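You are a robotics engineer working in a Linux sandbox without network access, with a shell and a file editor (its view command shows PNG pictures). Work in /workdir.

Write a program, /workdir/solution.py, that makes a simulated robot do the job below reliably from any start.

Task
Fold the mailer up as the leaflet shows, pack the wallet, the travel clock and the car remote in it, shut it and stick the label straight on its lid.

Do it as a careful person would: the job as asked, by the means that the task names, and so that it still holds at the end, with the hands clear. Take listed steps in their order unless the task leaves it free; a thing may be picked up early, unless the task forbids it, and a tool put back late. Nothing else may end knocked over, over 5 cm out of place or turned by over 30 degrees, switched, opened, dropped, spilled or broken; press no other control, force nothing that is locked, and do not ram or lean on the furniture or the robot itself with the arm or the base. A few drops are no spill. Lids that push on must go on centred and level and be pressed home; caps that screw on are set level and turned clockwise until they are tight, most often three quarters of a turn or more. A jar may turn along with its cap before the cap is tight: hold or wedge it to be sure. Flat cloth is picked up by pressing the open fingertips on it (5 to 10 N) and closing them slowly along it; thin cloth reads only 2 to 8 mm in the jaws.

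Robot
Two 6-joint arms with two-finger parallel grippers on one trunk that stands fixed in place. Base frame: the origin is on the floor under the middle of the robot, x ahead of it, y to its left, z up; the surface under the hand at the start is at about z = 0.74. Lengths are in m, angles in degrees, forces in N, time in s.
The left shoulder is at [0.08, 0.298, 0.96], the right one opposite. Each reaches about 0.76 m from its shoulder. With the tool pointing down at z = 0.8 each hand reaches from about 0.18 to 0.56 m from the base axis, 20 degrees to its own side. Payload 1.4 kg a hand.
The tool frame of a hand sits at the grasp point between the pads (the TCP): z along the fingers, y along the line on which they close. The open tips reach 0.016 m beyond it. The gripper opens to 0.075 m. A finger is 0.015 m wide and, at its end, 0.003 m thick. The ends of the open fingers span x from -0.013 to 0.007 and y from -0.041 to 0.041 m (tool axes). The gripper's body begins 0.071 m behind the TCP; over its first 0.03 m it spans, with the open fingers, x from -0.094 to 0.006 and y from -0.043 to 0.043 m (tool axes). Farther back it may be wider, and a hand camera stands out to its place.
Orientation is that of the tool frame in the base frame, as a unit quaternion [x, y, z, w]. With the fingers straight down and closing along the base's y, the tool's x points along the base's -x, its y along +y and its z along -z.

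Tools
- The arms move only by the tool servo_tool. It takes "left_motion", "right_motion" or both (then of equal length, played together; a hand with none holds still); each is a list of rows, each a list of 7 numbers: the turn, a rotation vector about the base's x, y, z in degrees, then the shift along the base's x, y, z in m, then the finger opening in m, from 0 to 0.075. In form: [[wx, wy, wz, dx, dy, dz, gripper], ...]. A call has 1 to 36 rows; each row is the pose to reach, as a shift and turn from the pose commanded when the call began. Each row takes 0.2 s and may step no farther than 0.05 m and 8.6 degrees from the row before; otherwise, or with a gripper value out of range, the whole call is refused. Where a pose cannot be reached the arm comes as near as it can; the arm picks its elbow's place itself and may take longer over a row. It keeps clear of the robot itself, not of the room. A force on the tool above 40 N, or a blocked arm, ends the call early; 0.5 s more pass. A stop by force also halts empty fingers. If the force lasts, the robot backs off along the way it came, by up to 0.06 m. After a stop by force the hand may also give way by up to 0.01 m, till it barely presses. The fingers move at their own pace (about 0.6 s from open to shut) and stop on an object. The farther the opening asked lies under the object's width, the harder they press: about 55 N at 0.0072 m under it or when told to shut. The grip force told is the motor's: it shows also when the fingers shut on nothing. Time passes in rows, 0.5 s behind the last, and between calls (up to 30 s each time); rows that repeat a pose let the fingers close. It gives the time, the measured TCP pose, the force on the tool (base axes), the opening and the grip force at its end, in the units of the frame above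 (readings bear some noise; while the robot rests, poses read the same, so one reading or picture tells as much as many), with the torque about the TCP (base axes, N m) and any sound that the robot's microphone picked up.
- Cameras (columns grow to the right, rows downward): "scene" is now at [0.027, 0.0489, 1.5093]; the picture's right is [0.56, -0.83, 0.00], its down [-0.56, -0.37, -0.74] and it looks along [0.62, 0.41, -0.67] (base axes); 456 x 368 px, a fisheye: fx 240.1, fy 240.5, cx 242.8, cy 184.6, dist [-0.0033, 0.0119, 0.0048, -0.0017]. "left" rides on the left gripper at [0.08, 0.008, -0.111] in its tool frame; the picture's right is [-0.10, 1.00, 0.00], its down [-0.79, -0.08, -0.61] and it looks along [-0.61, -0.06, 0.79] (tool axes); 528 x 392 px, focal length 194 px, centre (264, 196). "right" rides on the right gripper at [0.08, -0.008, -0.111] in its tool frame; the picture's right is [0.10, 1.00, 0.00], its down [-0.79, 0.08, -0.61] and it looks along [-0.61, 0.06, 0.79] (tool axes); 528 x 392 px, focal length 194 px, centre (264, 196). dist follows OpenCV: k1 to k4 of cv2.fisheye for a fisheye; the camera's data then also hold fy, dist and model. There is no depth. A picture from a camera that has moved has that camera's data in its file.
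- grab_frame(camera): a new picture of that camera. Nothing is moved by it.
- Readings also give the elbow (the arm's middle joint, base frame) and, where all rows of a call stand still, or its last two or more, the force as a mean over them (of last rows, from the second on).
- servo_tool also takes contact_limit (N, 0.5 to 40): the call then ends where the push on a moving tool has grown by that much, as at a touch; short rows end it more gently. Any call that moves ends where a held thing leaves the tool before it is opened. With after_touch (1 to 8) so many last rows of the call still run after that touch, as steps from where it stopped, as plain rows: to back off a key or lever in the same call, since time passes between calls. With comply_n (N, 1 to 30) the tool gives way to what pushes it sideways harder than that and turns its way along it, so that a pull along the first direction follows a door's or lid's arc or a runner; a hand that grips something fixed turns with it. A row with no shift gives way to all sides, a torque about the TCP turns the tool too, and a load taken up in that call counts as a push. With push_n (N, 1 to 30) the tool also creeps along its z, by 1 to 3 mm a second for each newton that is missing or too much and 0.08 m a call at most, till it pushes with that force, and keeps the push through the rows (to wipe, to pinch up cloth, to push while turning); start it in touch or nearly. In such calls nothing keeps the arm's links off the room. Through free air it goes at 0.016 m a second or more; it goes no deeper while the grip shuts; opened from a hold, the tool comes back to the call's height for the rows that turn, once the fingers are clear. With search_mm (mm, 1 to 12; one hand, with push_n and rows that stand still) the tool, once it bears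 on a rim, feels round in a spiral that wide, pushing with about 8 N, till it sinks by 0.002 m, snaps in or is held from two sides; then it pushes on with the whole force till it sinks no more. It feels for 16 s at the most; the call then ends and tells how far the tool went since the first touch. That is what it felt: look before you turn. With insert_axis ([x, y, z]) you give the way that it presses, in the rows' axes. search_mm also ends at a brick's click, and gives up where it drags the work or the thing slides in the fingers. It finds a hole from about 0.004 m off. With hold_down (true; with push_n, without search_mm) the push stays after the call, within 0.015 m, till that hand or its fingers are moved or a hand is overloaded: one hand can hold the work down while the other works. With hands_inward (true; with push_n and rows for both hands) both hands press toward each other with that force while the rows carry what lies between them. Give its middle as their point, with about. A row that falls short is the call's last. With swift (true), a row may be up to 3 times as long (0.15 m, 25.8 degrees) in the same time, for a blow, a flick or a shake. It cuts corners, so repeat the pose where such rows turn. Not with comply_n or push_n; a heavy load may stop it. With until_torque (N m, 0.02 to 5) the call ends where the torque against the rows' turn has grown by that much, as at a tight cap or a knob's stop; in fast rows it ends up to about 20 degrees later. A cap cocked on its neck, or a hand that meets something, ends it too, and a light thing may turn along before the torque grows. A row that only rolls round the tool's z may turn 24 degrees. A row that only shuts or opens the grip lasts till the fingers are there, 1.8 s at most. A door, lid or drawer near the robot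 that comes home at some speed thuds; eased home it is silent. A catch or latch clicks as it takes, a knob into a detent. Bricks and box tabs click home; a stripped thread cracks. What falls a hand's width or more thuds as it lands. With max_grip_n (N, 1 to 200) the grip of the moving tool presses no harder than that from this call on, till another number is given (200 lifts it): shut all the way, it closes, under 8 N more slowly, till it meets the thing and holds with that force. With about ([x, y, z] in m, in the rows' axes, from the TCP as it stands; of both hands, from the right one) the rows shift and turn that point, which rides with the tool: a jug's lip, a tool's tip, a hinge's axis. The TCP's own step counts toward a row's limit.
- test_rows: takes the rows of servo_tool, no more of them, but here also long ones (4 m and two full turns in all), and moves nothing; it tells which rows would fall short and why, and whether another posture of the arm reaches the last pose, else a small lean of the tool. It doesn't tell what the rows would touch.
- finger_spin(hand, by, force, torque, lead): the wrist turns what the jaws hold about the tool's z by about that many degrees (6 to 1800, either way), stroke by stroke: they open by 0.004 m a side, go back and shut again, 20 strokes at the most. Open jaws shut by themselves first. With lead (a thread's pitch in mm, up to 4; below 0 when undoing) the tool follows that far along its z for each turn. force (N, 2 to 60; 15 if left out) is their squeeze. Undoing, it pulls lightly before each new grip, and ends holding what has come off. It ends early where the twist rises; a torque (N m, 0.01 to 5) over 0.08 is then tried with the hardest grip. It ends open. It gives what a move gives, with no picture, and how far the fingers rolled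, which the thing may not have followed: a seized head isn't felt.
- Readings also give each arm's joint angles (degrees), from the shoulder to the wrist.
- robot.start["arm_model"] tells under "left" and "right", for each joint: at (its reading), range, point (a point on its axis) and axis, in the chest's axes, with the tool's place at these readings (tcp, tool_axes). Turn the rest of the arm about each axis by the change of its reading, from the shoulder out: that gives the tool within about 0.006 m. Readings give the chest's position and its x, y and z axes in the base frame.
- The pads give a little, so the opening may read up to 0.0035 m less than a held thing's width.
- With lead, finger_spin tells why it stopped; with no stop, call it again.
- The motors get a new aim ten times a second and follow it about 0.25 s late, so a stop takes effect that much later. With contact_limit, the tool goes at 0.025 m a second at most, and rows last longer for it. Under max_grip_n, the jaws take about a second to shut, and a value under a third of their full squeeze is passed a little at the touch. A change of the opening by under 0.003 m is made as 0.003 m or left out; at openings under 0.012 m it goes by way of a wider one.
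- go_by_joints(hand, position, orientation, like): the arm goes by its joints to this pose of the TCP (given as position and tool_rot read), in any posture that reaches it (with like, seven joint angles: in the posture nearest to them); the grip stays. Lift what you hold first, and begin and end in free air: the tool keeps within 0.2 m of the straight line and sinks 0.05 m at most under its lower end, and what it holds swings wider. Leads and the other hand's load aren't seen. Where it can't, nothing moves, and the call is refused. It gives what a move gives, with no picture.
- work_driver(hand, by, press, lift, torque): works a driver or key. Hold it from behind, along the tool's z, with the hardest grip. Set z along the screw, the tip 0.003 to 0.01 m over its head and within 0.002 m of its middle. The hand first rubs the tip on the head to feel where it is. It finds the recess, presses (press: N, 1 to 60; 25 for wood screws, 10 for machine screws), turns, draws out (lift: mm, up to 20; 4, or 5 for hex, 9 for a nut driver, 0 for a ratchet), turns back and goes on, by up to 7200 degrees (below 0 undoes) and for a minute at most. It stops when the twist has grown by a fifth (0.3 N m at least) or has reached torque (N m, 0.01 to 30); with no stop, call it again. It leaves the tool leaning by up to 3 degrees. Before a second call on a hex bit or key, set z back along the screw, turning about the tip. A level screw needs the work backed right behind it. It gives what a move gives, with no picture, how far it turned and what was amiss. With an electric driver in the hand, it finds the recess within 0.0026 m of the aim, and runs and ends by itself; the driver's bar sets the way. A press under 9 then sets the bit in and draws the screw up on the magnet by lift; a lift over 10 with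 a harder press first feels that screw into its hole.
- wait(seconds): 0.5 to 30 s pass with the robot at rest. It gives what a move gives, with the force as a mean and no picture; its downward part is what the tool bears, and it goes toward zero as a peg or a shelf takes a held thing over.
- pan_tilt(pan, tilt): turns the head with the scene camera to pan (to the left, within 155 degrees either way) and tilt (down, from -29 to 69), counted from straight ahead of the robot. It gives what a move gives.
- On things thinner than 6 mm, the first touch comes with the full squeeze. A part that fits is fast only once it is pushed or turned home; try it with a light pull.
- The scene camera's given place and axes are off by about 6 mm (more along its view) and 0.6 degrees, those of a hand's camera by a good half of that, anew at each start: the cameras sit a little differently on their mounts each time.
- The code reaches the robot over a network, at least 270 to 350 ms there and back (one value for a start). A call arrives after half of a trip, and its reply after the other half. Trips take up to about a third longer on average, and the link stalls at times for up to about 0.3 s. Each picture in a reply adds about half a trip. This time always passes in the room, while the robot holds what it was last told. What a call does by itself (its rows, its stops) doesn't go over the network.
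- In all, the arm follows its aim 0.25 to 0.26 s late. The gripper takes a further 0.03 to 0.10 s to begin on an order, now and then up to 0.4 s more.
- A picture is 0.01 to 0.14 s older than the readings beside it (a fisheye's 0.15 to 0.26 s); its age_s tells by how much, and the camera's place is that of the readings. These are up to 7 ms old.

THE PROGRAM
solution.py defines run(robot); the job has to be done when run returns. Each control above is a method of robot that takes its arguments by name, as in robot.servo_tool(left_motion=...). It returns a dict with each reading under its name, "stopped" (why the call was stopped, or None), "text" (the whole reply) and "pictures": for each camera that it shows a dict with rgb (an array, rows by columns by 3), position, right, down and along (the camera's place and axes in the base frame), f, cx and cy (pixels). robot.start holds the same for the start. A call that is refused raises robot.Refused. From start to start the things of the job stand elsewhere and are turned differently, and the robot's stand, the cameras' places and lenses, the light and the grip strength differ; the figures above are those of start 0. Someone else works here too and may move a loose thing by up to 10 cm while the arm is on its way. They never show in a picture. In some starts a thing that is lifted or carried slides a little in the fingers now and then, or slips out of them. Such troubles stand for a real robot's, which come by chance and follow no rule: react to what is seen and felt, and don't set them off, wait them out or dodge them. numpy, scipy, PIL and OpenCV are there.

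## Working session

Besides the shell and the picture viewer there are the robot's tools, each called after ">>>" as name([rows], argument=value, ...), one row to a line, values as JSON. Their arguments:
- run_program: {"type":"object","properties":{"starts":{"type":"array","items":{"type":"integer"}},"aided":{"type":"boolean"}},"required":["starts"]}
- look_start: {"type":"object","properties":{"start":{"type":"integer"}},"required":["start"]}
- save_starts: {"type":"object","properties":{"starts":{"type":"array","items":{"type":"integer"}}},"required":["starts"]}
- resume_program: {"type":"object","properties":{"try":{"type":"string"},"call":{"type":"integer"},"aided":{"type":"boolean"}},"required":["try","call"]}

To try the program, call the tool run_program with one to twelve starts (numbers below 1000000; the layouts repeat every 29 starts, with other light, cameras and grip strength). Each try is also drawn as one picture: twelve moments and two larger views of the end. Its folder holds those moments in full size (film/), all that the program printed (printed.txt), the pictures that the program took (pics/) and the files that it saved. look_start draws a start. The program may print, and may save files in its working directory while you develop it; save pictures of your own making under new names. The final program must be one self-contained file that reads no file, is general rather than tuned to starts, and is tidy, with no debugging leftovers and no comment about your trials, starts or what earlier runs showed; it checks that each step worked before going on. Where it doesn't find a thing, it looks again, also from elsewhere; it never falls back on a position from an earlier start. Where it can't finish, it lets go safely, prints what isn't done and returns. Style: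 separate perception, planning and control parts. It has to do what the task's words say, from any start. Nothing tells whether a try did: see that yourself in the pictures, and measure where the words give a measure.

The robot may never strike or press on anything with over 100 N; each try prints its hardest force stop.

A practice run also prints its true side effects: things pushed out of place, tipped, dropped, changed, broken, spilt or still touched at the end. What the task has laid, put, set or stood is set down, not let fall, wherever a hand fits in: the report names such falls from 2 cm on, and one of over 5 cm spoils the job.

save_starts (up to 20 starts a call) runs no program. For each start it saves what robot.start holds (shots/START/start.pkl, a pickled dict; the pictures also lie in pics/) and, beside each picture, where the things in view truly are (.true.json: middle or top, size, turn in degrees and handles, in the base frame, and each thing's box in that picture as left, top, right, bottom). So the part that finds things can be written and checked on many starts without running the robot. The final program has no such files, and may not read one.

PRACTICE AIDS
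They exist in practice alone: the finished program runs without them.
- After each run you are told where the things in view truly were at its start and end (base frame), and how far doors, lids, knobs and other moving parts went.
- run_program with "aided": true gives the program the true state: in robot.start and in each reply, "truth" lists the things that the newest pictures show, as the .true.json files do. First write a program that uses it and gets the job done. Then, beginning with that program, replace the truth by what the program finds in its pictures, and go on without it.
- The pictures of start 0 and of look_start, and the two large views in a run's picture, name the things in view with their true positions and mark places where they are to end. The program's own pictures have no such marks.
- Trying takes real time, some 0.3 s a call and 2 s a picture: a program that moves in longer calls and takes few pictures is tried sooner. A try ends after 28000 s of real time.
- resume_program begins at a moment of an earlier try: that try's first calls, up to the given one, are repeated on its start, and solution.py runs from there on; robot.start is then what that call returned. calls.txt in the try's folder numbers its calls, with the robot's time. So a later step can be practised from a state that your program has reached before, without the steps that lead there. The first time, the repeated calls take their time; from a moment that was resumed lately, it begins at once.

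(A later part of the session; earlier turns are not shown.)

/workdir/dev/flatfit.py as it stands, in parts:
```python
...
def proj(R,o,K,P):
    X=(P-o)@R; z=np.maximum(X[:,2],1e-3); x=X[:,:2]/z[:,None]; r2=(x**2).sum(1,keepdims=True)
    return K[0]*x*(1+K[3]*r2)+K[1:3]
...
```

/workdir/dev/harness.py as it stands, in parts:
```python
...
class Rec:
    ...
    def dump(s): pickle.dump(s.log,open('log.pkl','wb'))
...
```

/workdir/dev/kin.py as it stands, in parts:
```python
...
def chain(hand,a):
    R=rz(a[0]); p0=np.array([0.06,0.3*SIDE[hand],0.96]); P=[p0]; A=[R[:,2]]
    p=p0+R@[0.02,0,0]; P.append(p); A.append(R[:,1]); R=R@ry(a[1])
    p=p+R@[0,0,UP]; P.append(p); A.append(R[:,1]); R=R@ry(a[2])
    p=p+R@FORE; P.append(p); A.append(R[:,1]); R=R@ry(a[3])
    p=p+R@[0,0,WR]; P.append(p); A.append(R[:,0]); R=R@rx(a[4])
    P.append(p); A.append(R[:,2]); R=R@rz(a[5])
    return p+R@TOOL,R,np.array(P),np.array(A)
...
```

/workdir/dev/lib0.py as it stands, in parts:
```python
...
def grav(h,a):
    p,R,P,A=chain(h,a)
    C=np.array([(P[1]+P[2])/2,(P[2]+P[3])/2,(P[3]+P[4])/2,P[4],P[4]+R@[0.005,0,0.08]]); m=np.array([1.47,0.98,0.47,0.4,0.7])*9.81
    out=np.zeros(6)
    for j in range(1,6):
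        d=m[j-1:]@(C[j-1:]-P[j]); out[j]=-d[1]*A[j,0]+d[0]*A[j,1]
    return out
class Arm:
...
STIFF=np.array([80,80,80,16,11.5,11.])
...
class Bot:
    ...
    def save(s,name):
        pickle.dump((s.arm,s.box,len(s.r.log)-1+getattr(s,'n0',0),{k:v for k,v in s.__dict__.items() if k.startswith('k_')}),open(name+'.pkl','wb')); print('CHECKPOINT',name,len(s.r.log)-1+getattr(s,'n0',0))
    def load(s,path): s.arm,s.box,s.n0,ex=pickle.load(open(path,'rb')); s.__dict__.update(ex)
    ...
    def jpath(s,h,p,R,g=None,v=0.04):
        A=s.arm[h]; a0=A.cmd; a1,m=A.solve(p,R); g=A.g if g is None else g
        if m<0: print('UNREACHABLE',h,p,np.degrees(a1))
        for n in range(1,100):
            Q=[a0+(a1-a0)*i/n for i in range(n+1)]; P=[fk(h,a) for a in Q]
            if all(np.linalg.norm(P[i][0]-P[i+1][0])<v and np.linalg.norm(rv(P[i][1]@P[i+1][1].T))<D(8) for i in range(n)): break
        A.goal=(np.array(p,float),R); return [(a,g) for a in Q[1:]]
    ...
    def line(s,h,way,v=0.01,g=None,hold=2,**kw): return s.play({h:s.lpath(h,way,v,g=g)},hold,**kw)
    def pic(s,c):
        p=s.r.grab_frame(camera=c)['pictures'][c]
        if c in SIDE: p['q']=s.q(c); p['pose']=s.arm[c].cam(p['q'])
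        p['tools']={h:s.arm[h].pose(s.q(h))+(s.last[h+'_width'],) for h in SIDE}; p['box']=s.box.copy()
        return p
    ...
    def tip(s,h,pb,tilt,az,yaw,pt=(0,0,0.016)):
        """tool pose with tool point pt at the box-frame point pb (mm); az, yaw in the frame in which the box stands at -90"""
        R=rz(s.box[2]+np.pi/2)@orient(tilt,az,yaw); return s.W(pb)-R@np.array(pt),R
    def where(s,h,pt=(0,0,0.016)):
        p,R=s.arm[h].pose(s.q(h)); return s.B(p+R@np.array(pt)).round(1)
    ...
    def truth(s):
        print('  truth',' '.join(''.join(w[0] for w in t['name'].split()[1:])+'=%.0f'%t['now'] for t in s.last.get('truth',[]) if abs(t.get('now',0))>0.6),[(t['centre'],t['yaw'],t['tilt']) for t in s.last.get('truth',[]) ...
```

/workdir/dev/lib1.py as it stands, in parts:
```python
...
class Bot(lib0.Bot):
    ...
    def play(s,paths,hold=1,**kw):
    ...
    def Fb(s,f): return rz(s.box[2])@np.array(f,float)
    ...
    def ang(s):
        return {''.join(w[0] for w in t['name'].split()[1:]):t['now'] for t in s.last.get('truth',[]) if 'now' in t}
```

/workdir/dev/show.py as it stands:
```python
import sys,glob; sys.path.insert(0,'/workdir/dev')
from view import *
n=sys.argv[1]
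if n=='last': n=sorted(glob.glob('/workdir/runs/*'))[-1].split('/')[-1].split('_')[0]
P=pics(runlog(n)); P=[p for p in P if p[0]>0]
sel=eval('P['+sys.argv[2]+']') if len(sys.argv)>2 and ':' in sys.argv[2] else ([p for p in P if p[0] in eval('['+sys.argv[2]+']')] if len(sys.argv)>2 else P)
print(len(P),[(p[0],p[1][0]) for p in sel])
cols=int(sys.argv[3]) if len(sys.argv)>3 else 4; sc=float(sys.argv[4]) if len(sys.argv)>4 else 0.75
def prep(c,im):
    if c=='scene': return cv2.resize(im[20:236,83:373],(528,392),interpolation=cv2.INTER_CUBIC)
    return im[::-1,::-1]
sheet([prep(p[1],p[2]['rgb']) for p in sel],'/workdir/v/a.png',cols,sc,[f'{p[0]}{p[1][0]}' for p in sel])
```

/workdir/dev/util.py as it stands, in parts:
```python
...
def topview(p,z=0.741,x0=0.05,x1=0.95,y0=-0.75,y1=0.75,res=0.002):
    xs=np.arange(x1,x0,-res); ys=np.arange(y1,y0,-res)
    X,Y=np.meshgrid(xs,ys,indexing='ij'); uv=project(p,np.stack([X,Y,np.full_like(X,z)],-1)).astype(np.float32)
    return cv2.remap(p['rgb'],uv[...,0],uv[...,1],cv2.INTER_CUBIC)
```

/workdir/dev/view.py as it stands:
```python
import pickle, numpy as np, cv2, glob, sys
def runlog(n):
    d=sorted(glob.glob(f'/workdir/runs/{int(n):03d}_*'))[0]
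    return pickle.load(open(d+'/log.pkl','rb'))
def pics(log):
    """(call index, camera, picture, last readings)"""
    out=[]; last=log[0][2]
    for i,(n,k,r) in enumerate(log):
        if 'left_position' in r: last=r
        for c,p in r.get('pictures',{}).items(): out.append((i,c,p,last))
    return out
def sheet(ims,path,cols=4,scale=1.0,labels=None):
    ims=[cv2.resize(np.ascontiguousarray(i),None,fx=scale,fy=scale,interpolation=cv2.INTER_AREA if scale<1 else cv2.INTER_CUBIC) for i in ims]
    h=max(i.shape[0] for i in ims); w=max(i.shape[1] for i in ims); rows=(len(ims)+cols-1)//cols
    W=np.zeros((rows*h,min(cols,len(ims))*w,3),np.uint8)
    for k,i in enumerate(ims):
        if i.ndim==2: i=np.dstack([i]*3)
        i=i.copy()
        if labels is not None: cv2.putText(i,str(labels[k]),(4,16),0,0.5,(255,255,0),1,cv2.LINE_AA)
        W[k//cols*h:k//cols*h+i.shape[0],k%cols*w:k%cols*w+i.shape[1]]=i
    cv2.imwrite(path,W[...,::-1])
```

```bash
cd /workdir; cat > dev/t6.py <<'EOF'
import sys; sys.path.insert(0,'/workdir/dev')
from lib1 import *; from view import *
L=runlog(5); ims=[]
for i,h,p,last in pics(L):
    if i<26 or h!='left': continue
    Rc,o=p['pose']; tp,T,w=p['tools']['right']
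    # rectify onto the tool plane that faces the camera
    v=T.T@(o-tp); ax=1 if abs(v[0])>abs(v[1]) else 0
    print(i,(v*1000).round(),w,'plane','yz' if ax==1 else 'xz')
    u=np.arange(-130,130,0.5)/1000; z=np.arange(-220,30,0.5)/1000; U,Z=np.meshgrid(u,z); X=np.zeros(U.shape+(3,)); X[...,ax]=U; X[...,2]=Z
    if ax==0: X[...,1]=np.sign(v[1])*(w/2+0.003)
    uv=ff.proj(Rc,o,K,(X.reshape(-1,3)@T.T+tp)).reshape(U.shape+(2,)).astype(np.float32)
    im=cv2.remap(p['rgb'],uv[...,0],uv[...,1],cv2.INTER_CUBIC); im=(255*(im/255.)**0.6).astype(np.uint8)
    for k in range(-120,130,20): im[::4,int((k+130)*2)]=(255,0,0) if k else (0,255,0)
    for k in range(-220,30,20): im[int((k+220)*2),::4]=(255,0,0) if k else (0,255,0)
    ims.append(im)
sheet([ims[k] for k in (0,1,2,4,5,6)],'/workdir/v/a.png',3,1)
EOF
python3 dev/t6.py
```

```text
28 [-57. 329. -78.] 0.075 plane xz
30 [-283.  227.  -81.] 0.075 plane yz
32 [-373.  -11.  -82.] 0.075 plane yz
34 [-270. -239.  -82.] 0.075 plane yz
36 [-56. 329. -81.] 0.0 plane xz
38 [-374.   -9.  -80.] 0.0 plane yz
40 [-271. -240.  -82.] 0.0 plane yz
```

View /workdir/v/a.png

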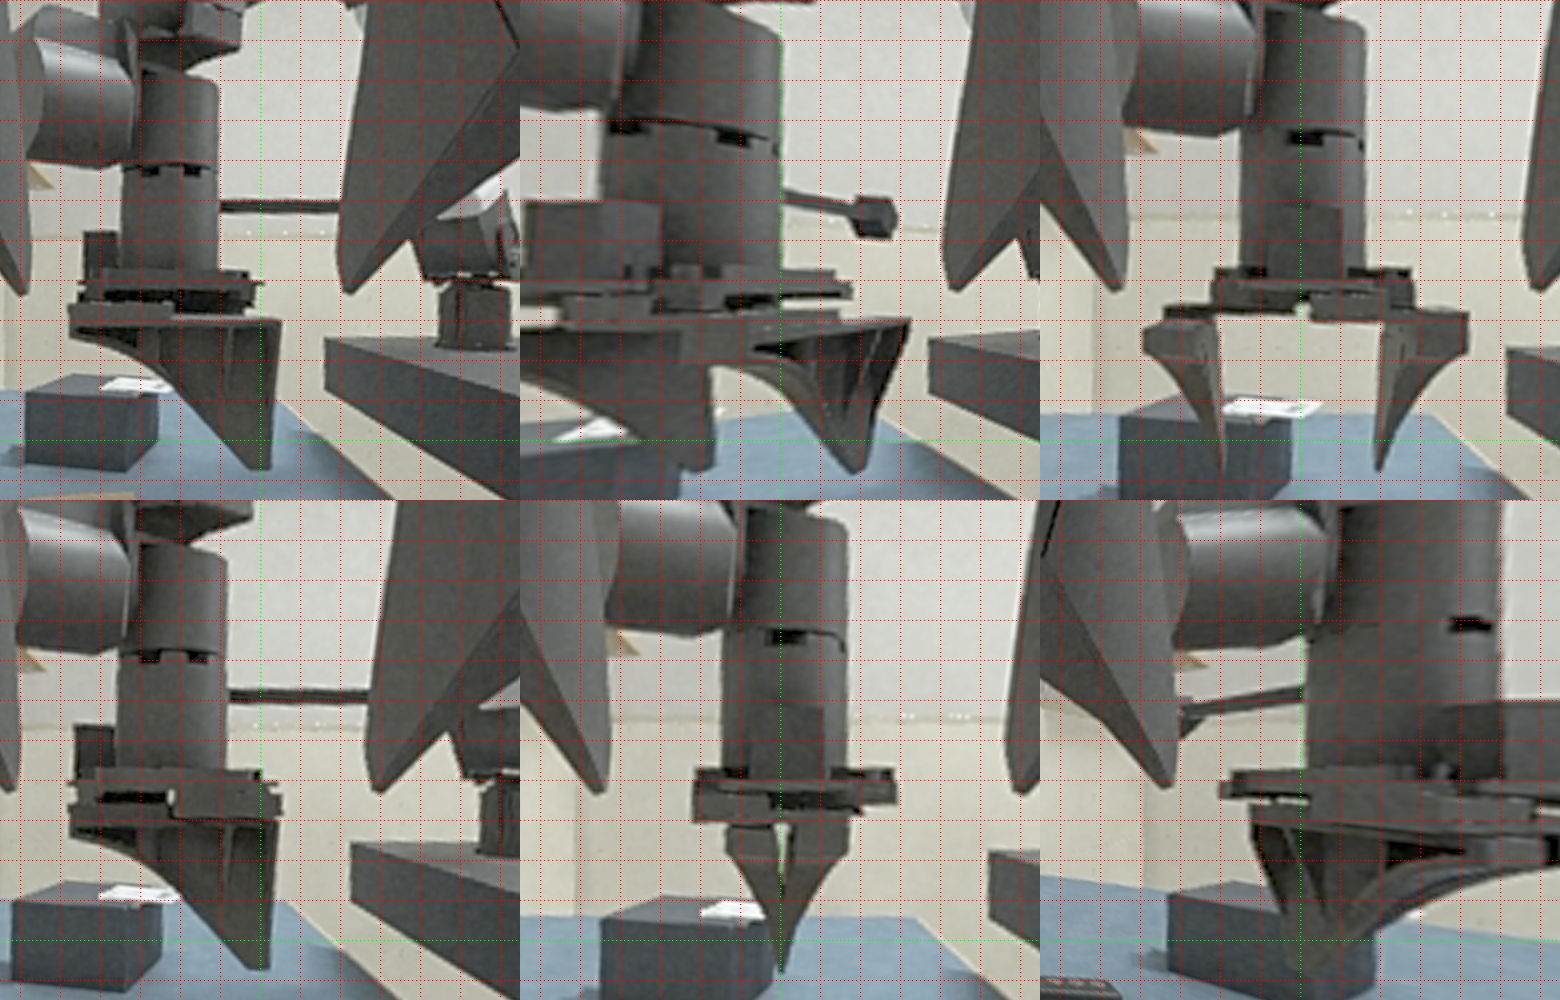

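```bash
cd /workdir; cat > dev/t7.py <<'EOF'
import sys; sys.path.insert(0,'/workdir/dev')
from lib1 import *; from view import *; import util
ims=[]
for s in range(29):
    T=util.truth(s); st=util.load(s); im=np.ascontiguousarray(util.topview(st['pictures']['scene'],x0=0.0,x1=1.0,y0=-0.75,y1=0.75,res=0.005))
    px=lambda p:(np.array([(0.75-p[...,1])/0.005,(1.0-p[...,0])/0.005]).T*16).astype(np.int32)
    o=[]
    for n,sz,col in (('wallet',(92,56),(255,0,0)),('travel clock',(72,50),(0,255,0)),('car remote',(78,34),(255,255,255)),('label feeder',(120,118),(255,0,255)),('label',(62,70),(255,255,0))):
        if n in T:
            t=T[n]; P=np.array([[1,1,0],[1,-1,0],[-1,-1,0],[-1,1,0]])*[sz[0]/2000,sz[1]/2000,0]@rz(D(t['yaw'])).T+t['centre']; cv2.polylines(im,[px(P)],True,col,1,cv2.LINE_AA,4); o.append('%s %.2f %.2f %4d'%(n.split()[-1][:3],*t['centre'][:2],t['yaw']))
    t=T['mailer']; H=np.array([p for p in ff.HALF if p]); H=np.r_[H,H[::-1]*[-1,1]]; P=np.c_[H/1000,np.zeros(len(H))]@rz(D(t['yaw'])).T+t['centre']; cv2.polylines(im,[px(P)],True,(255,160,0),1,cv2.LINE_AA,4)
    cv2.line(im,(0,172),(300,172),(0,255,255)); cv2.line(im,(0,120),(300,120),(90,90,90)); cv2.line(im,(150,0),(150,200),(90,90,90))
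    ims.append(im); print(s,'box %.2f %.2f %4d'%(*t['centre'][:2],t['yaw']),*o,sep=' | ')
sheet(ims,'/workdir/v/a.png',5,1.2,list(range(29)))
print(T['label'],T['label feeder'],T.keys())
EOF
python3 dev/t7.py
```

```text
0 | box 0.41 0.15   22 | wal 0.37 0.54  -57 | clo 0.54 0.52  -55 | rem 0.41 -0.11   50 | fee 0.49 -0.23  -90 | lab 0.44 -0.23  -90
1 | box 0.45 0.01 -132 | wal 0.36 0.34   89 | clo 0.30 0.17   55 | rem 0.41 -0.28   38 | lab 0.35 -0.43  -96
2 | box 0.38 -0.07  -39 | wal 0.31 0.39   -1 | clo 0.52 0.28    6 | rem 0.26 -0.52  117 | fee 0.51 -0.44  -96 | lab 0.46 -0.44  -96
3 | box 0.45 -0.03  -96 | wal 0.26 0.14  173 | clo 0.27 0.35  132 | rem 0.36 -0.31  -38 | fee 0.37 -0.48 -105 | lab 0.33 -0.47 -105
4 | box 0.42 0.05  -88 | wal 0.52 0.45  -65 | clo 0.35 0.42   59 | rem 0.62 -0.16 -148 | lab 0.57 -0.28 -111
5 | box 0.32 0.00 -100 | wal 0.36 0.36  103 | clo 0.50 0.35  -82 | rem 0.57 -0.24   64 | fee 0.44 -0.43  -80 | lab 0.39 -0.44  -80
6 | box 0.42 0.17   79 | wal 0.37 0.44  -65 | clo 0.53 0.55    0 | rem 0.35 -0.23 -124 | lab 0.58 -0.20 -108
7 | box 0.26 0.12 -111 | wal 0.24 0.49   13 | clo 0.44 0.46   -3 | rem 0.38 -0.25    9 | lab 0.51 -0.17  -53
8 | box 0.55 0.13  106 | wal 0.49 0.42  128 | clo 0.61 0.42 -116 | rem 0.49 -0.43  -71 | lab 0.65 -0.34  -76
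9 | box 0.45 0.13 -113 | wal 0.49 0.51  -95 | rem 0.48 -0.15  127 | lab 0.70 -0.30  -85
10 | box 0.25 0.03  -95 | wal 0.55 0.19  -36 | clo 0.42 0.30   70 | rem 0.63 -0.19  124 | fee 0.46 -0.45  -55 | lab 0.42 -0.48  -55
11 | box 0.39 0.00  -81 | wal 0.40 0.49  153 | clo 0.33 0.33   50 | rem 0.54 -0.20   34 | fee 0.42 -0.37 -106 | lab 0.38 -0.35 -106
12 | box 0.39 0.19  -98 | wal 0.46 0.49  -46 | clo 0.61 0.61  142 | rem 0.65 -0.07 -148 | fee 0.57 -0.25  -95 | lab 0.52 -0.25  -95
13 | box 0.46 0.05  -88 | wal 0.49 0.46  -73 | clo 0.69 0.40 -104 | rem 0.73 -0.08    8 | fee 0.54 -0.33  -71 | lab 0.50 -0.34  -71
14 | box 0.24 -0.05  -95 | wal 0.43 0.17   71 | clo 0.52 0.32 -165 | rem 0.40 -0.30   11 | lab 0.52 -0.36  -98
15 | box 0.35 0.01  -93 | wal 0.24 0.21 -102 | clo 0.32 0.44 -124 | rem 0.22 -0.34   77 | lab 0.51 -0.27  -85
16 | box 0.41 0.09  -86 | wal 0.63 0.44   55 | clo 0.52 0.36  -49 | rem 0.75 -0.09  118 | lab 0.55 -0.31  -91
17 | box 0.30 0.03  -88 | wal 0.48 0.28   39 | clo 0.34 0.45  133 | rem 0.38 -0.31 -167 | lab 0.54 -0.19 -105
18 | box 0.21 0.17  -82 | wal 0.34 0.56 -147 | clo 0.36 0.43  148 | rem 0.24 -0.20  115 | fee 0.43 -0.28  -89 | lab 0.38 -0.28  -89
19 | box 0.38 0.05  -81 | wal 0.55 0.34 -153 | clo 0.51 0.45  123 | rem 0.54 -0.14   -5 | fee 0.44 -0.33  -87 | lab 0.39 -0.33  -87
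20 | box 0.43 0.17  -84 | wal 0.55 0.39   -3 | clo 0.63 0.58  -27 | rem 0.38 -0.13 -120 | lab 0.56 -0.14 -106
21 | box 0.47 0.10  -88 | wal 0.32 0.35  119 | clo 0.51 0.48  170 | rem 0.39 -0.24   50 | lab 0.57 -0.33  -94
22 | box 0.43 0.08 -119 | wal 0.29 0.39   62 | clo 0.41 0.42   62 | rem 0.27 -0.22  132 | lab 0.57 -0.32  -54
23 | box 0.38 0.20  -90 | wal 0.33 0.57    2 | clo 0.48 0.48   43 | rem 0.24 -0.16   33 | lab 0.47 -0.27  -67
24 | box 0.37 0.12 -120 | wal 0.51 0.49  130 | clo 0.59 0.37   86 | rem 0.57 -0.09   52 | lab 0.61 -0.21 -125
25 | box 0.50 0.10   -3 | wal 0.36 0.41   67 | clo 0.50 0.56  -80 | rem 0.46 -0.11   41 | fee 0.50 -0.39  -92 | lab 0.46 -0.39  -92
26 | box 0.46 0.09 -136 | wal 0.37 0.34   91 | clo 0.46 0.41  -40 | rem 0.38 -0.20  -41
27 | box 0.39 0.13 -117 | wal 0.44 0.48 -125 | clo 0.58 0.39  -90 | rem 0.66 -0.06 -139 | fee 0.63 -0.25 -101 | lab 0.58 -0.24 -101
28 | box 0.34 0.06 -127 | wal 0.56 0.19  -97 | clo 0.41 0.38   45 | rem 0.40 -0.26 -104 | lab 0.54 -0.42 -120Traceback (most recent call last):
  File "/workdir/dev/t7.py", line 15, in <module>
    print(T['label'],T['label feeder'],T.keys())
                     ~^^^^^^^^^^^^^^^^
KeyError: 'label feeder'
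```

View /workdir/v/a.png

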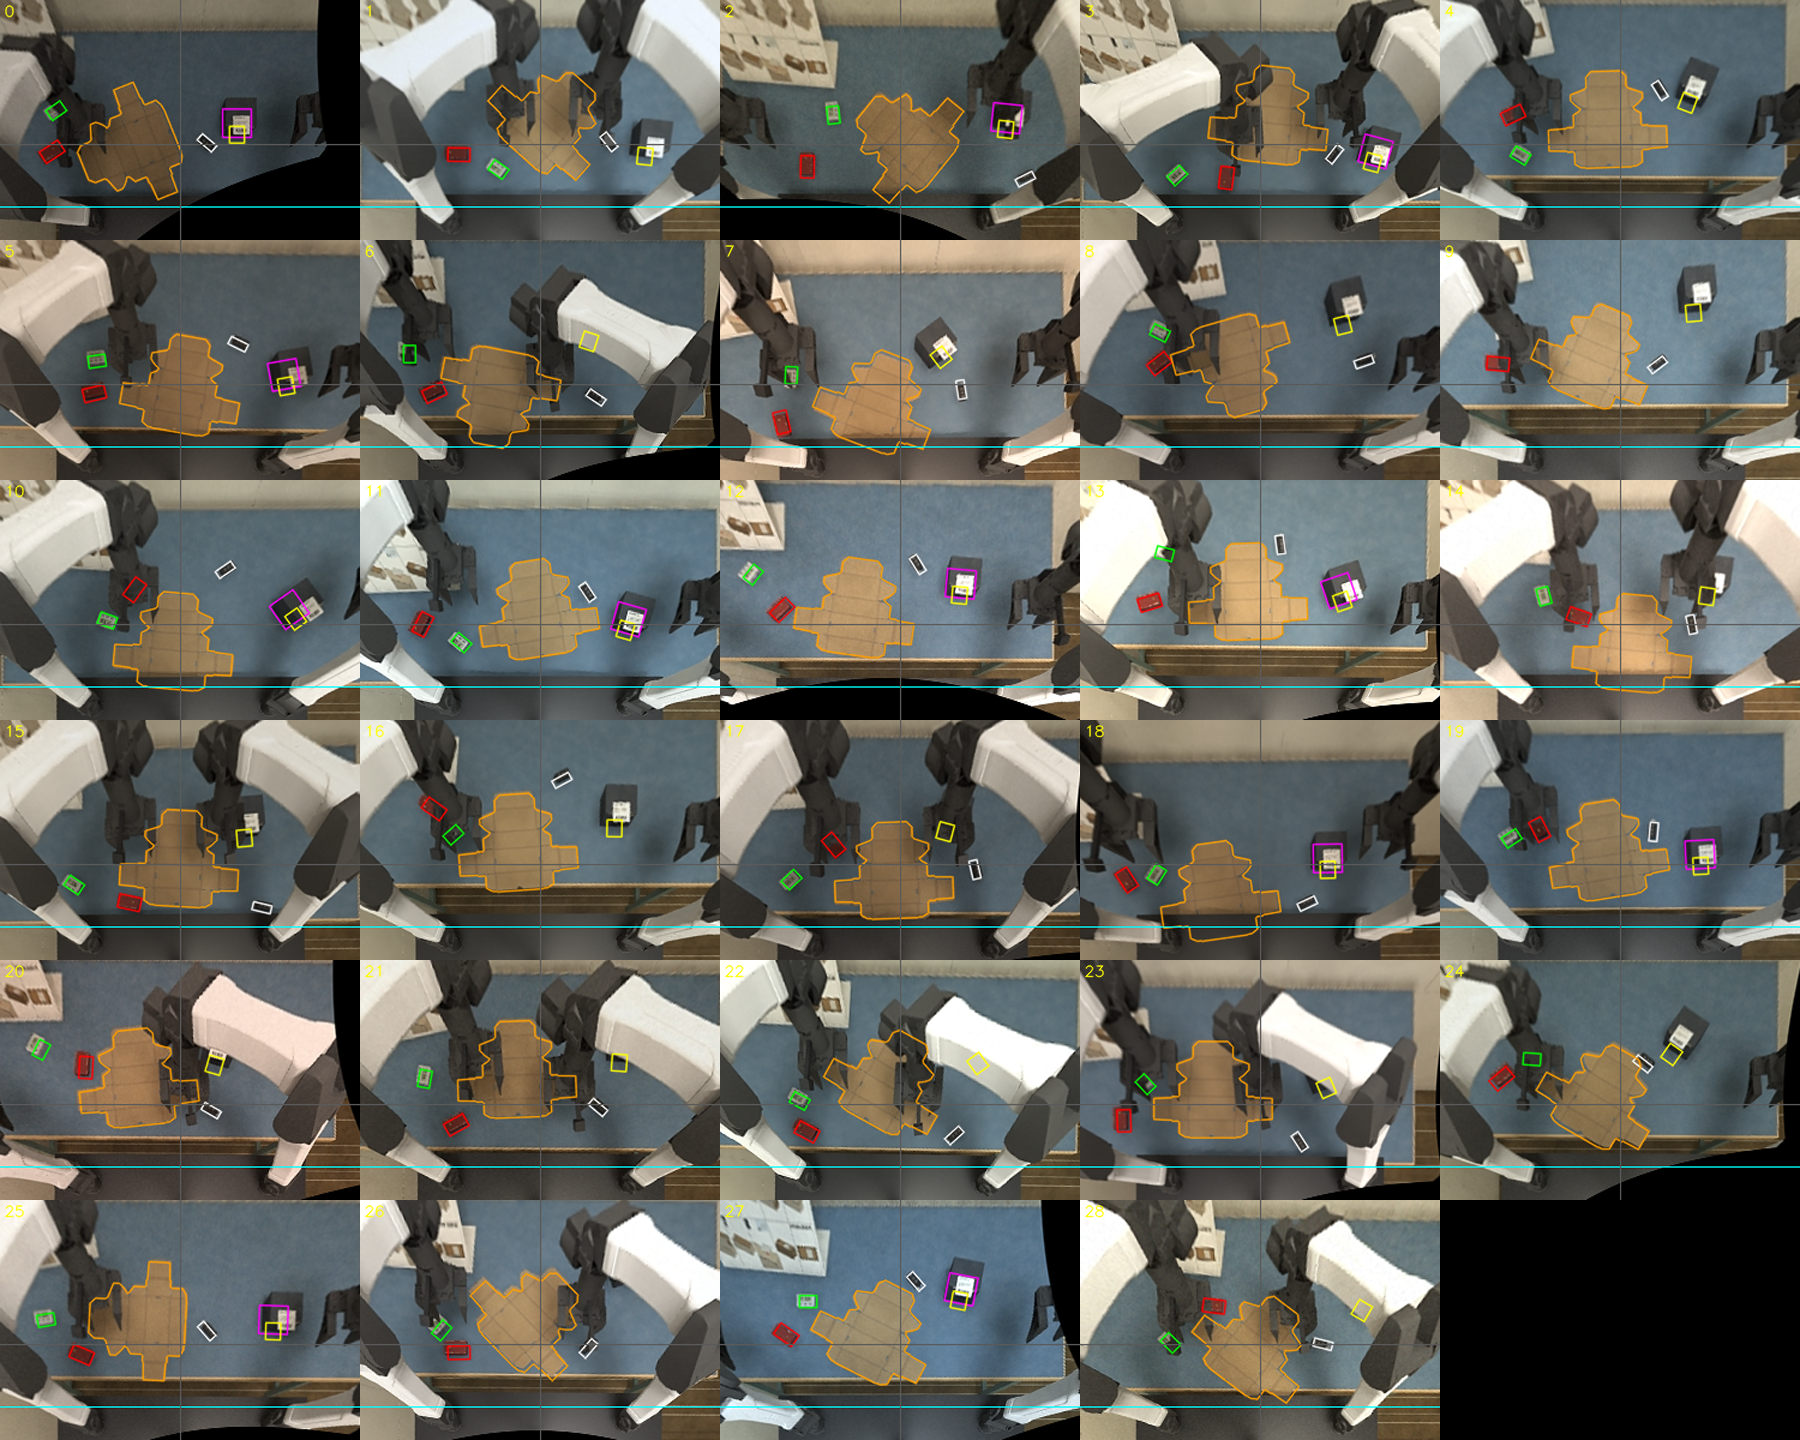

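```bash
cd /workdir; cat > dev/lib2.py <<'EOF'
"""experiment library: box-frame waypoints"""
from lib1 import *
import lib1, lib0
def solve(s,p,R,F=None,pt=(0,0,0.016)):
    B=mat(D(s.x[12:15])); a,m=ik(s.h,B.T@(np.asarray(p)-s.b0-s.x[15:18]/1000)+s.b0,B.T@R)
    a=a-D(s.x[:6]); a=a-SAG*grav(s.h,a)
    if F is not None:
        t,T,P,A=chain(s.h,a); tau=(np.cross(t+T@np.array(getattr(s,'pt',pt))-P,F)*A).sum(1); a=a+tau*(1/STIFF+SAG)
    return a,m
lib0.Arm.solve=solve
def cs(a): return np.cos(D(a)),np.sin(D(a))
class Bot(lib1.Bot):
    def T(s,p,tilt,az,yaw,g=0,F=(0,0,0),side=0,px=0):
        """waypoint: fingertip (side 0: between the fingers, +-1: that finger's inner corner) at box point p"""
        pt=(px/1000,side*g/2000,0.016); return s.tip(None,p,tilt,az,yaw,pt)+(g/1000,s.Fb(F),pt)
    def lpath(s,h,way,v=0.01,w=6,g=None):
        A=s.arm[h]; out=[]
        for wp in way:
            if len(wp)>4: A.pt=wp[4]
            out+=super().lpath(h,[wp],v,w,g)
        return out
    def goto(s,**k):
        s.play({{'l':'left','r':'right'}[h]:s.jpath({'l':'left','r':'right'}[h],*w[:3]) for h,w in k.items()},1)
    def move(s,v=0.01,hold=2,**k):
        s.play({{'l':'left','r':'right'}[h]:s.lpath({'l':'left','r':'right'}[h],w,v) for h,w in k.items()},hold)
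    def st(s,tag='',hands='lr'):
        o=[]
        for h in SIDE:
            if h[0] in hands: o+=[h[0],s.where(h,getattr(s.arm[h],'pt',(0,0,0.016))).round().astype(int),(rz(s.box[2]).T@s.last.get(h+'_mean force',s.last[h+'_contact_force'])).round().astype(int)]
        m=[(s.B(np.array(t['centre'])).round().astype(int),round(t['yaw']-np.degrees(s.box[2])),t['tilt']) for t in s.last.get('truth',[]) if t['name']=='mailer']
        print(tag,*o,' '.join('%s=%.0f'%kv for kv in sorted(s.ang().items()) if abs(kv[1])>0.6),*(m[0] if m else ()),*[str(v) for k,v in s.last.items() if 'sound' in k or 'heard' in k])
    def look(s,*c):
        for k in c or ('scene',): s.pic({'l':'left','r':'right'}.get(k,k))
    def retrue(s):
        for t in s.last.get('truth',[]):
            if t['name']=='mailer': s.box=np.array([*t['centre'][:2],D(t['yaw'])])
EOF
cat > solution.py <<'EOF'
import sys; sys.path.insert(0,'/workdir/dev')
from lib2 import *
def run(robot):
    b=Bot(robot); b.load('/workdir/runs/005_start11/cal.pkl'); T=b.T
    try:
        H=lambda z,F=(0,0,0): T([25,30,z],35,-90,0,0,F)
        P=lambda y,z,F=(0,0,0): T([35,y,z],12,0,90,40,F,1)
        def A(a,n,f,r=71): c,s=cs(a); return P(-49-r*c,0.5+r*s,(0,n*c+f*s,f*c-n*s))
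        b.goto(l=H(60),r=P(-130,90))
        b.move(l=[H(3),H(3,[0,0,-15]),H(3,[0,-3,-25])],r=[P(-127,10),P(-127,1),P(-127,1,(0,0,-1.5))]); b.st('down')
        b.move(0.002,r=[P(-123,0,(0,2,-1.5)),P(-120,0,(0,4,-2)),P(-120,0,(0,13,-2))]); b.st('on')
        b.move(0.002,r=[A(a,13,min(4.5,1+a*0.3)) for a in (0,5,10,15,20,25,28)]); b.look('r'); b.st('up')
        b.move(0.004,r=[A(18,3,0.5),A(14,0,0,80)]); b.look('r'); b.st('off'); b.save('prised')
        U=lambda y,z,t=45,F=(0,0,0): T([35,y,z],t,0,90,0,F)
        H=lambda z,F=(0,0,0): T([0,90,z],30,-45,-45,0,F)
        b.move(l=[T([25,30,3],35,-90,0),T([25,30,30],35,-90,0),H(30),H(3),H(3,(0,0,-20))],r=[U(-135,15),U(-130,3),U(-112,3)]); b.look('r'); b.st('under')
        def A(a,n,f,r=158): c,s=cs(a); return U(49-r*c,2+r*s,45,(0,n*c+f*s,f*c-n*s))
        for a0,a1 in ((0,10),(10,25),(25,45)):
            b.move(0.005,r=[A(a,2,1.5) for a in np.linspace(a0,a1,4)]); b.look('r','scene'); b.st(a1)
        b.move(0.008,r=[A(a,0,0) for a in (40,30,25)]+[A(25,0,0,185)]); b.look('r','scene'); b.st('rel'); b.save('mirror')
        b.move(l=[H(3),H(30)]); b.look('l','scene'); b.st('free')
    finally: b.r.dump()
EOF
cat > dev/res.sh <<'EOF'
cd /workdir; python3 dev/show.py last "${1:-0:20}" ${2:-4} ${3:-0.75} > /dev/null
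EOF
```

```text
(no output)
```

>>> resume_program(try="005_start11", call=25, aided=true)

```text
start 11: the program crashed; ended at 81 s after 8 calls; force stops 0; side effects: post box is still touched; picture: runs/020_start11/film.png
truly, at the start (base frame, m): mailer middle [0.388, 0.004, 0.741], turned -81.0 degrees; wallet middle [0.401, 0.49, 0.748], turned 153.0 degrees; mailer inside top [0.392, 0.005, 0.743], turned -81.0 degrees; travel clock middle [0.325, 0.33, 0.748], turned 50.0 degrees; car remote middle [0.535, -0.195, 0.748], turned 34.0 degrees; label middle [0.376, -0.354, 0.815], turned -106.0 degrees; mailer left inner wall middle [0.355, 0.213, 0.741], turned to -0.0 degrees (shut 90.0, open 0.0); mailer left wall top middle [0.361, 0.175, 0.741], turned to -0.0 degrees (shut 90.0, open 0.0); mailer left outer wall middle [0.367, 0.137, 0.741], turned to -0.0 degrees (shut 90.0, open 0.0); label feeder middle [0.422, -0.367, 0.777], turned -106.0 degrees; mailer left back ear middle [0.451, 0.133, 0.741], turned to 0.0 degrees (shut 90.0, open 0.0); mailer left front ear middle [0.288, 0.107, 0.741], turned to -0.0 degrees (shut 90.0, open 0.0); mailer left lid wing middle [0.534, 0.142, 0.741], turned to 0.0 degrees (shut 90.0, open 0.0); mailer back wall middle [0.471, 0.018, 0.741], turned to -0.0 degrees (shut 90.0, open 0.0); mailer front wall middle [0.305, -0.009, 0.741], turned to 0.0 degrees (shut 90.0, open 0.0); mailer lid middle [0.553, 0.031, 0.741], turned to -0.0 degrees (shut 90.0, open 0.0)
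truly, at the end (base frame, m): mailer middle [0.395, 0.006, 0.741], turned -79.0 degrees; wallet middle [0.401, 0.49, 0.748], turned 153.0 degrees; mailer inside top [0.399, 0.007, 0.743], turned -79.0 degrees; travel clock middle [0.325, 0.33, 0.748], turned 50.0 degrees; car remote middle [0.535, -0.195, 0.748], turned 34.0 degrees; mailer back wall middle [0.478, 0.022, 0.741], turned to 0.0 degrees (shut 90.0, open 0.0); mailer front wall middle [0.313, -0.01, 0.742], turned to 0.1 degrees (shut 90.0, open 0.0); mailer right front ear middle [0.336, -0.124, 0.742], turned to 0.0 degrees (shut 90.0, open 0.0); mailer right back ear middle [0.499, -0.093, 0.742], turned to 0.1 degrees (shut 90.0, open 0.0); mailer right outer wall middle [0.421, -0.126, 0.742], turned to 0.1 degrees (shut 90.0, open 0.0); mailer lid middle [0.56, 0.038, 0.741], turned to -0.0 degrees (shut 90.0, open 0.0); mailer left back ear middle [0.455, 0.136, 0.742], turned to 0.1 degrees (shut 90.0, open 0.0); mailer left outer wall middle [0.37, 0.138, 0.742], turned to 0.1 degrees (shut 90.0, open 0.0); mailer left front ear middle [0.292, 0.105, 0.742], turned to 0.0 degrees (shut 90.0, open 0.0); mailer right lid wing middle [0.58, -0.074, 0.742], turned to 0.0 degrees (shut 90.0, open 0.0); mailer left wall top middle [0.363, 0.176, 0.742], turned to 0.0 degrees (shut 90.0, open 0.0)
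truly, parts that move: mailer left inner wall turns from 90 (shut) to 0 (open) degrees: -0 at the start, -0 to -0 on the way, -0 at the end; mailer left wall top turns from 90 (shut) to 0 (open) degrees: -0 at the start, -0 to -0 on the way, 0 at the end; mailer left outer wall turns from 90 (shut) to 0 (open) degrees: -0 at the start, -0 to 0.1 on the way, 0.1 at the end; mailer left back ear turns from 90 (shut) to 0 (open) degrees: 0 at the start, 0 to 0.1 on the way, 0.1 at the end; mailer left front ear turns from 90 (shut) to 0 (open) degrees: -0 at the start, -0 to -0 on the way, 0 at the end; mailer left lid wing turns from 90 (shut) to 0 (open) degrees: 0 at the start, 0 to 0 on the way, 0 at the end; mailer back wall turns from 90 (shut) to 0 (open) degrees: -0 at the start, -0 to -0 on the way, 0 at the end; mailer front wall turns from 90 (shut) to 0 (open) degrees: 0 at the start, 0 to 1.2 on the way, 0.1 at the end
down l [19 20 -8] [-3  0 28] r [  37 -128    1] [ 0 -1  3]  [0 0 1] 0 0
on l [18 26 -8] [-3  1 27] r [  40 -106    4] [ 0 -9  0] fw=1 [-1  7  1] 2 0
up l [18 26 -7] [-1  5 26] r [ 50 -92  30] [ 0 -7 -8]  [-1  7  1] 2 0
off l [18 26 -7] [-2  2 27] r [  37 -126   21] [-1  1  0]  [-1  7  1] 2 0
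CHECKPOINT prised 32
NOTE right hand out of reach, approached as far as the arm can row 4 (row 4: the arm would meet the robot's body; short by 0.006 m and 3.0 degrees)
Traceback (most recent call last):
  File "solution.py", line 16, in run
    b.move(l=[T([25,30,3],35,-90,0),T([25,30,30],35,-90,0),H(30),H(3),H(3,(0,0,-20))],r=[U(-135,15),U(-130,3),U(-112,3)]); b.look('r'); b.st('under')
    ~~~~~~^^^^^^^^^^^^^^^^^^^^^^^^^^^^^^^^^^^^^^^^^^^^^^^^^^^^^^^^^^^^^^^^^^^^^^^^^^^^^^^^^^^^^^^^^^^^^^^^^^^^^^^^^^^^^^^
  File "/workdir/dev/lib2.py", line 25, in move
    s.play({{'l':'left','r':'right'}[h]:s.lpath({'l':'left','r':'right'}[h],w,v) for h,w in k.items()},hold)
    ~~~~~~^^^^^^^^^^^^^^^^^^^^^^^^^^^^^^^^^^^^^^^^^^^^^^^^^^^^^^^^^^^^^^^^^^^^^^^^^^^^^^^^^^^^^^^^^^^^^^^^^^
  File "/workdir/dev/lib1.py", line 15, in play
    return super().play(out,hold,**kw)
           ~~~~~~~~~~~~^^^^^^^^^^^^^^^
  File "/workdir/dev/lib0.py", line 62, in play
    if 'out of reach' in k: raise RuntimeError(k)
                            ^^^^^^^^^^^^^^^^^^^^^
RuntimeError: right hand out of reach, approached as far as the arm can
```

```bash
cd /workdir; bash dev/res.sh
```

```text
(no output)
```

View /workdir/v/a.png

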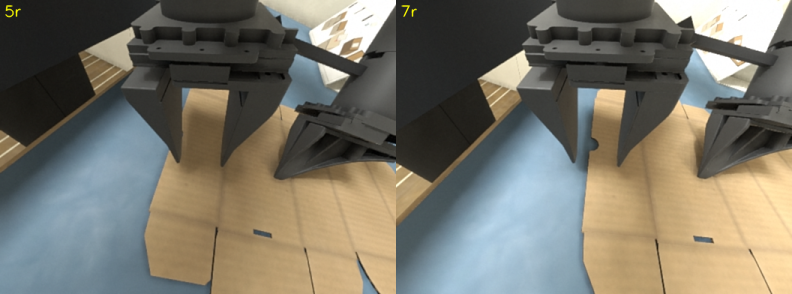

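```bash
cd /workdir; cat > solution.py <<'EOF'
import sys; sys.path.insert(0,'/workdir/dev')
from lib2 import *
def run(robot):
    b=Bot(robot); b.load('/workdir/runs/005_start11/cal.pkl'); T=b.T
    try:
        H=lambda z,F=(0,0,0): T([25,95,z],20,-45,-45,0,F)
        P=lambda y,z,F=(0,0,0),t=12,x=35: T([x,y,z],t,0,90,60,F,1)
        def A(a,n,f,r=170): c,s=cs(a); return P(49-r*c,0.5+r*s,(0,n*c+f*s,f*c-n*s))
        b.goto(l=H(60),r=P(-130,90))
        b.move(l=[H(3),H(3,[0,0,-20])],r=[P(-127,10),P(-127,1),P(-127,1,(0,0,-1.5))]); b.st('down')
        b.move(0.002,r=[P(-123,0,(0,2,-1.5)),P(-120,0,(0,4,-3)),P(-120,0,(0,8,-3))],l=[H(3,[0,0,-20])]*3+[H(3,[0,-4,-20])]); b.st('on')
        for a0,a1 in ((0,5),(5,15),(15,30),(30,45)):
            b.move(0.004,r=[A(a,8,min(2,0.5+a*0.1)) for a in np.linspace(a0,a1,4)]); b.look('r'); b.st(a1)
        b.move(0.006,r=[A(35,4,0.5),A(30,0,0,171),A(30,0,0,185)],l=[H(3,[0,0,-20])]); b.look('r','scene'); b.st('off'); b.save('prised')
        b.move(l=[H(3),H(30)]); b.look('l','scene'); b.st('free')
    finally: b.r.dump()
EOF
```

```text
(no output)
```

>>> resume_program(try="005_start11", call=25, aided=true)

```text
start 11: the program crashed; ended at 71 s after 4 calls; force stops 0; side effects: post box front is still touched; post box back is still touched; picture: runs/021_start11/film.png
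truly, at the start (base frame, m): mailer middle [0.388, 0.004, 0.741], turned -81.0 degrees; wallet middle [0.401, 0.49, 0.748], turned 153.0 degrees; mailer inside top [0.392, 0.005, 0.743], turned -81.0 degrees; travel clock middle [0.325, 0.33, 0.748], turned 50.0 degrees; car remote middle [0.535, -0.195, 0.748], turned 34.0 degrees; label middle [0.376, -0.354, 0.815], turned -106.0 degrees; mailer left inner wall middle [0.355, 0.213, 0.741], turned to -0.0 degrees (shut 90.0, open 0.0); mailer left wall top middle [0.361, 0.175, 0.741], turned to -0.0 degrees (shut 90.0, open 0.0); mailer left outer wall middle [0.367, 0.137, 0.741], turned to -0.0 degrees (shut 90.0, open 0.0); label feeder middle [0.422, -0.367, 0.777], turned -106.0 degrees; mailer left back ear middle [0.451, 0.133, 0.741], turned to 0.0 degrees (shut 90.0, open 0.0); mailer left front ear middle [0.288, 0.107, 0.741], turned to -0.0 degrees (shut 90.0, open 0.0); mailer left lid wing middle [0.534, 0.142, 0.741], turned to 0.0 degrees (shut 90.0, open 0.0); mailer back wall middle [0.471, 0.018, 0.741], turned to -0.0 degrees (shut 90.0, open 0.0); mailer front wall middle [0.305, -0.009, 0.741], turned to 0.0 degrees (shut 90.0, open 0.0); mailer lid middle [0.553, 0.031, 0.741], turned to -0.0 degrees (shut 90.0, open 0.0)
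truly, at the end (base frame, m): mailer middle [0.388, 0.004, 0.745], turned -81.0 degrees; wallet middle [0.401, 0.49, 0.748], turned 153.0 degrees; mailer inside top [0.392, 0.005, 0.746], turned -81.0 degrees; travel clock middle [0.325, 0.33, 0.748], turned 50.0 degrees; car remote middle [0.535, -0.195, 0.748], turned 34.0 degrees; mailer back wall middle [0.472, 0.018, 0.741], turned to 4.0 degrees (shut 90.0, open 0.0); mailer front wall middle [0.305, -0.009, 0.752], turned to 1.8 degrees (shut 90.0, open 0.0); mailer lid middle [0.553, 0.031, 0.741], turned to 0.0 degrees (shut 90.0, open 0.0); mailer right front ear middle [0.325, -0.124, 0.752], turned to -0.0 degrees (shut 90.0, open 0.0); mailer right back ear middle [0.488, -0.098, 0.742], turned to 0.0 degrees (shut 90.0, open 0.0); mailer right lid wing middle [0.57, -0.081, 0.742], turned to 0.0 degrees (shut 90.0, open 0.0); mailer right outer wall middle [0.409, -0.128, 0.745], turned to 0.7 degrees (shut 90.0, open 0.0); mailer left back ear middle [0.452, 0.133, 0.742], turned to 0.0 degrees (shut 90.0, open 0.0); mailer left front ear middle [0.288, 0.107, 0.752], turned to -0.0 degrees (shut 90.0, open 0.0); mailer left lid wing middle [0.534, 0.142, 0.742], turned to 0.0 degrees (shut 90.0, open 0.0); mailer tuck flap middle [0.632, 0.043, 0.742], turned to -0.0 degrees (shut 90.0, open 0.0)
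truly, parts that move: mailer left inner wall turns from 90 (shut) to 0 (open) degrees: -0 at the start, -0 to -0 on the way, -0 at the end; mailer left wall top turns from 90 (shut) to 0 (open) degrees: -0 at the start, -0 to -0 on the way, -0 at the end; mailer left outer wall turns from 90 (shut) to 0 (open) degrees: -0 at the start, -0 to -0 on the way, -0 at the end; mailer left back ear turns from 90 (shut) to 0 (open) degrees: 0 at the start, 0 to 0 on the way, 0 at the end; mailer left front ear turns from 90 (shut) to 0 (open) degrees: -0 at the start, -0 to -0 on the way, -0 at the end; mailer left lid wing turns from 90 (shut) to 0 (open) degrees: 0 at the start, 0 to 0 on the way, 0 at the end; mailer back wall turns from 90 (shut) to 0 (open) degrees: -0 at the start, -0 to 4 on the way, 4 at the end; mailer front wall turns from 90 (shut) to 0 (open) degrees: 0 at the start, 0 to 1.8 on the way, 1.8 at the end
down l [24 90  0] [-1 -1 23] r [  37 -128    1] [0 0 3]  [0 0 2] 0 0
on l [25 84 -2] [-1  2 23] r [  36 -116    2] [ 1 -8  2]  [0 0 2] 0 0
NOTE right hand out of reach, approached as far as the arm can row 8 (row 8: the arm would meet the other arm; short by 0.004 m and 0.0 degrees)
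Traceback (most recent call last):
  File "solution.py", line 13, in run
    b.move(0.004,r=[A(a,8,min(2,0.5+a*0.1)) for a in np.linspace(a0,a1,4)]); b.look('r'); b.st(a1)
    ~~~~~~^^^^^^^^^^^^^^^^^^^^^^^^^^^^^^^^^^^^^^^^^^^^^^^^^^^^^^^^^^^^^^^^^
  File "/workdir/dev/lib2.py", line 25, in move
    s.play({{'l':'left','r':'right'}[h]:s.lpath({'l':'left','r':'right'}[h],w,v) for h,w in k.items()},hold)
    ~~~~~~^^^^^^^^^^^^^^^^^^^^^^^^^^^^^^^^^^^^^^^^^^^^^^^^^^^^^^^^^^^^^^^^^^^^^^^^^^^^^^^^^^^^^^^^^^^^^^^^^^
  File "/workdir/dev/lib1.py", line 15, in play
    return super().play(out,hold,**kw)
           ~~~~~~~~~~~~^^^^^^^^^^^^^^^
  File "/workdir/dev/lib0.py", line 62, in play
    if 'out of reach' in k: raise RuntimeError(k)
                            ^^^^^^^^^^^^^^^^^^^^^
RuntimeError: right hand out of reach, approached as far as the arm can
```

```bash
cd /workdir; bash dev/res.sh
```

```text
Traceback (most recent call last):
  File "/workdir/dev/show.py", line 12, in <module>
    sheet([prep(p[1],p[2]['rgb']) for p in sel],'/workdir/v/a.png',cols,sc,[f'{p[0]}{p[1][0]}' for p in sel])
    ~~~~~^^^^^^^^^^^^^^^^^^^^^^^^^^^^^^^^^^^^^^^^^^^^^^^^^^^^^^^^^^^^^^^^^^^^^^^^^^^^^^^^^^^^^^^^^^^^^^^^^^^^
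  File "/workdir/dev/view.py", line 14, in sheet
    h=max(i.shape[0] for i in ims); w=max(i.shape[1] for i in ims); rows=(len(ims)+cols-1)//cols
ValueError: max() iterable argument is empty
```

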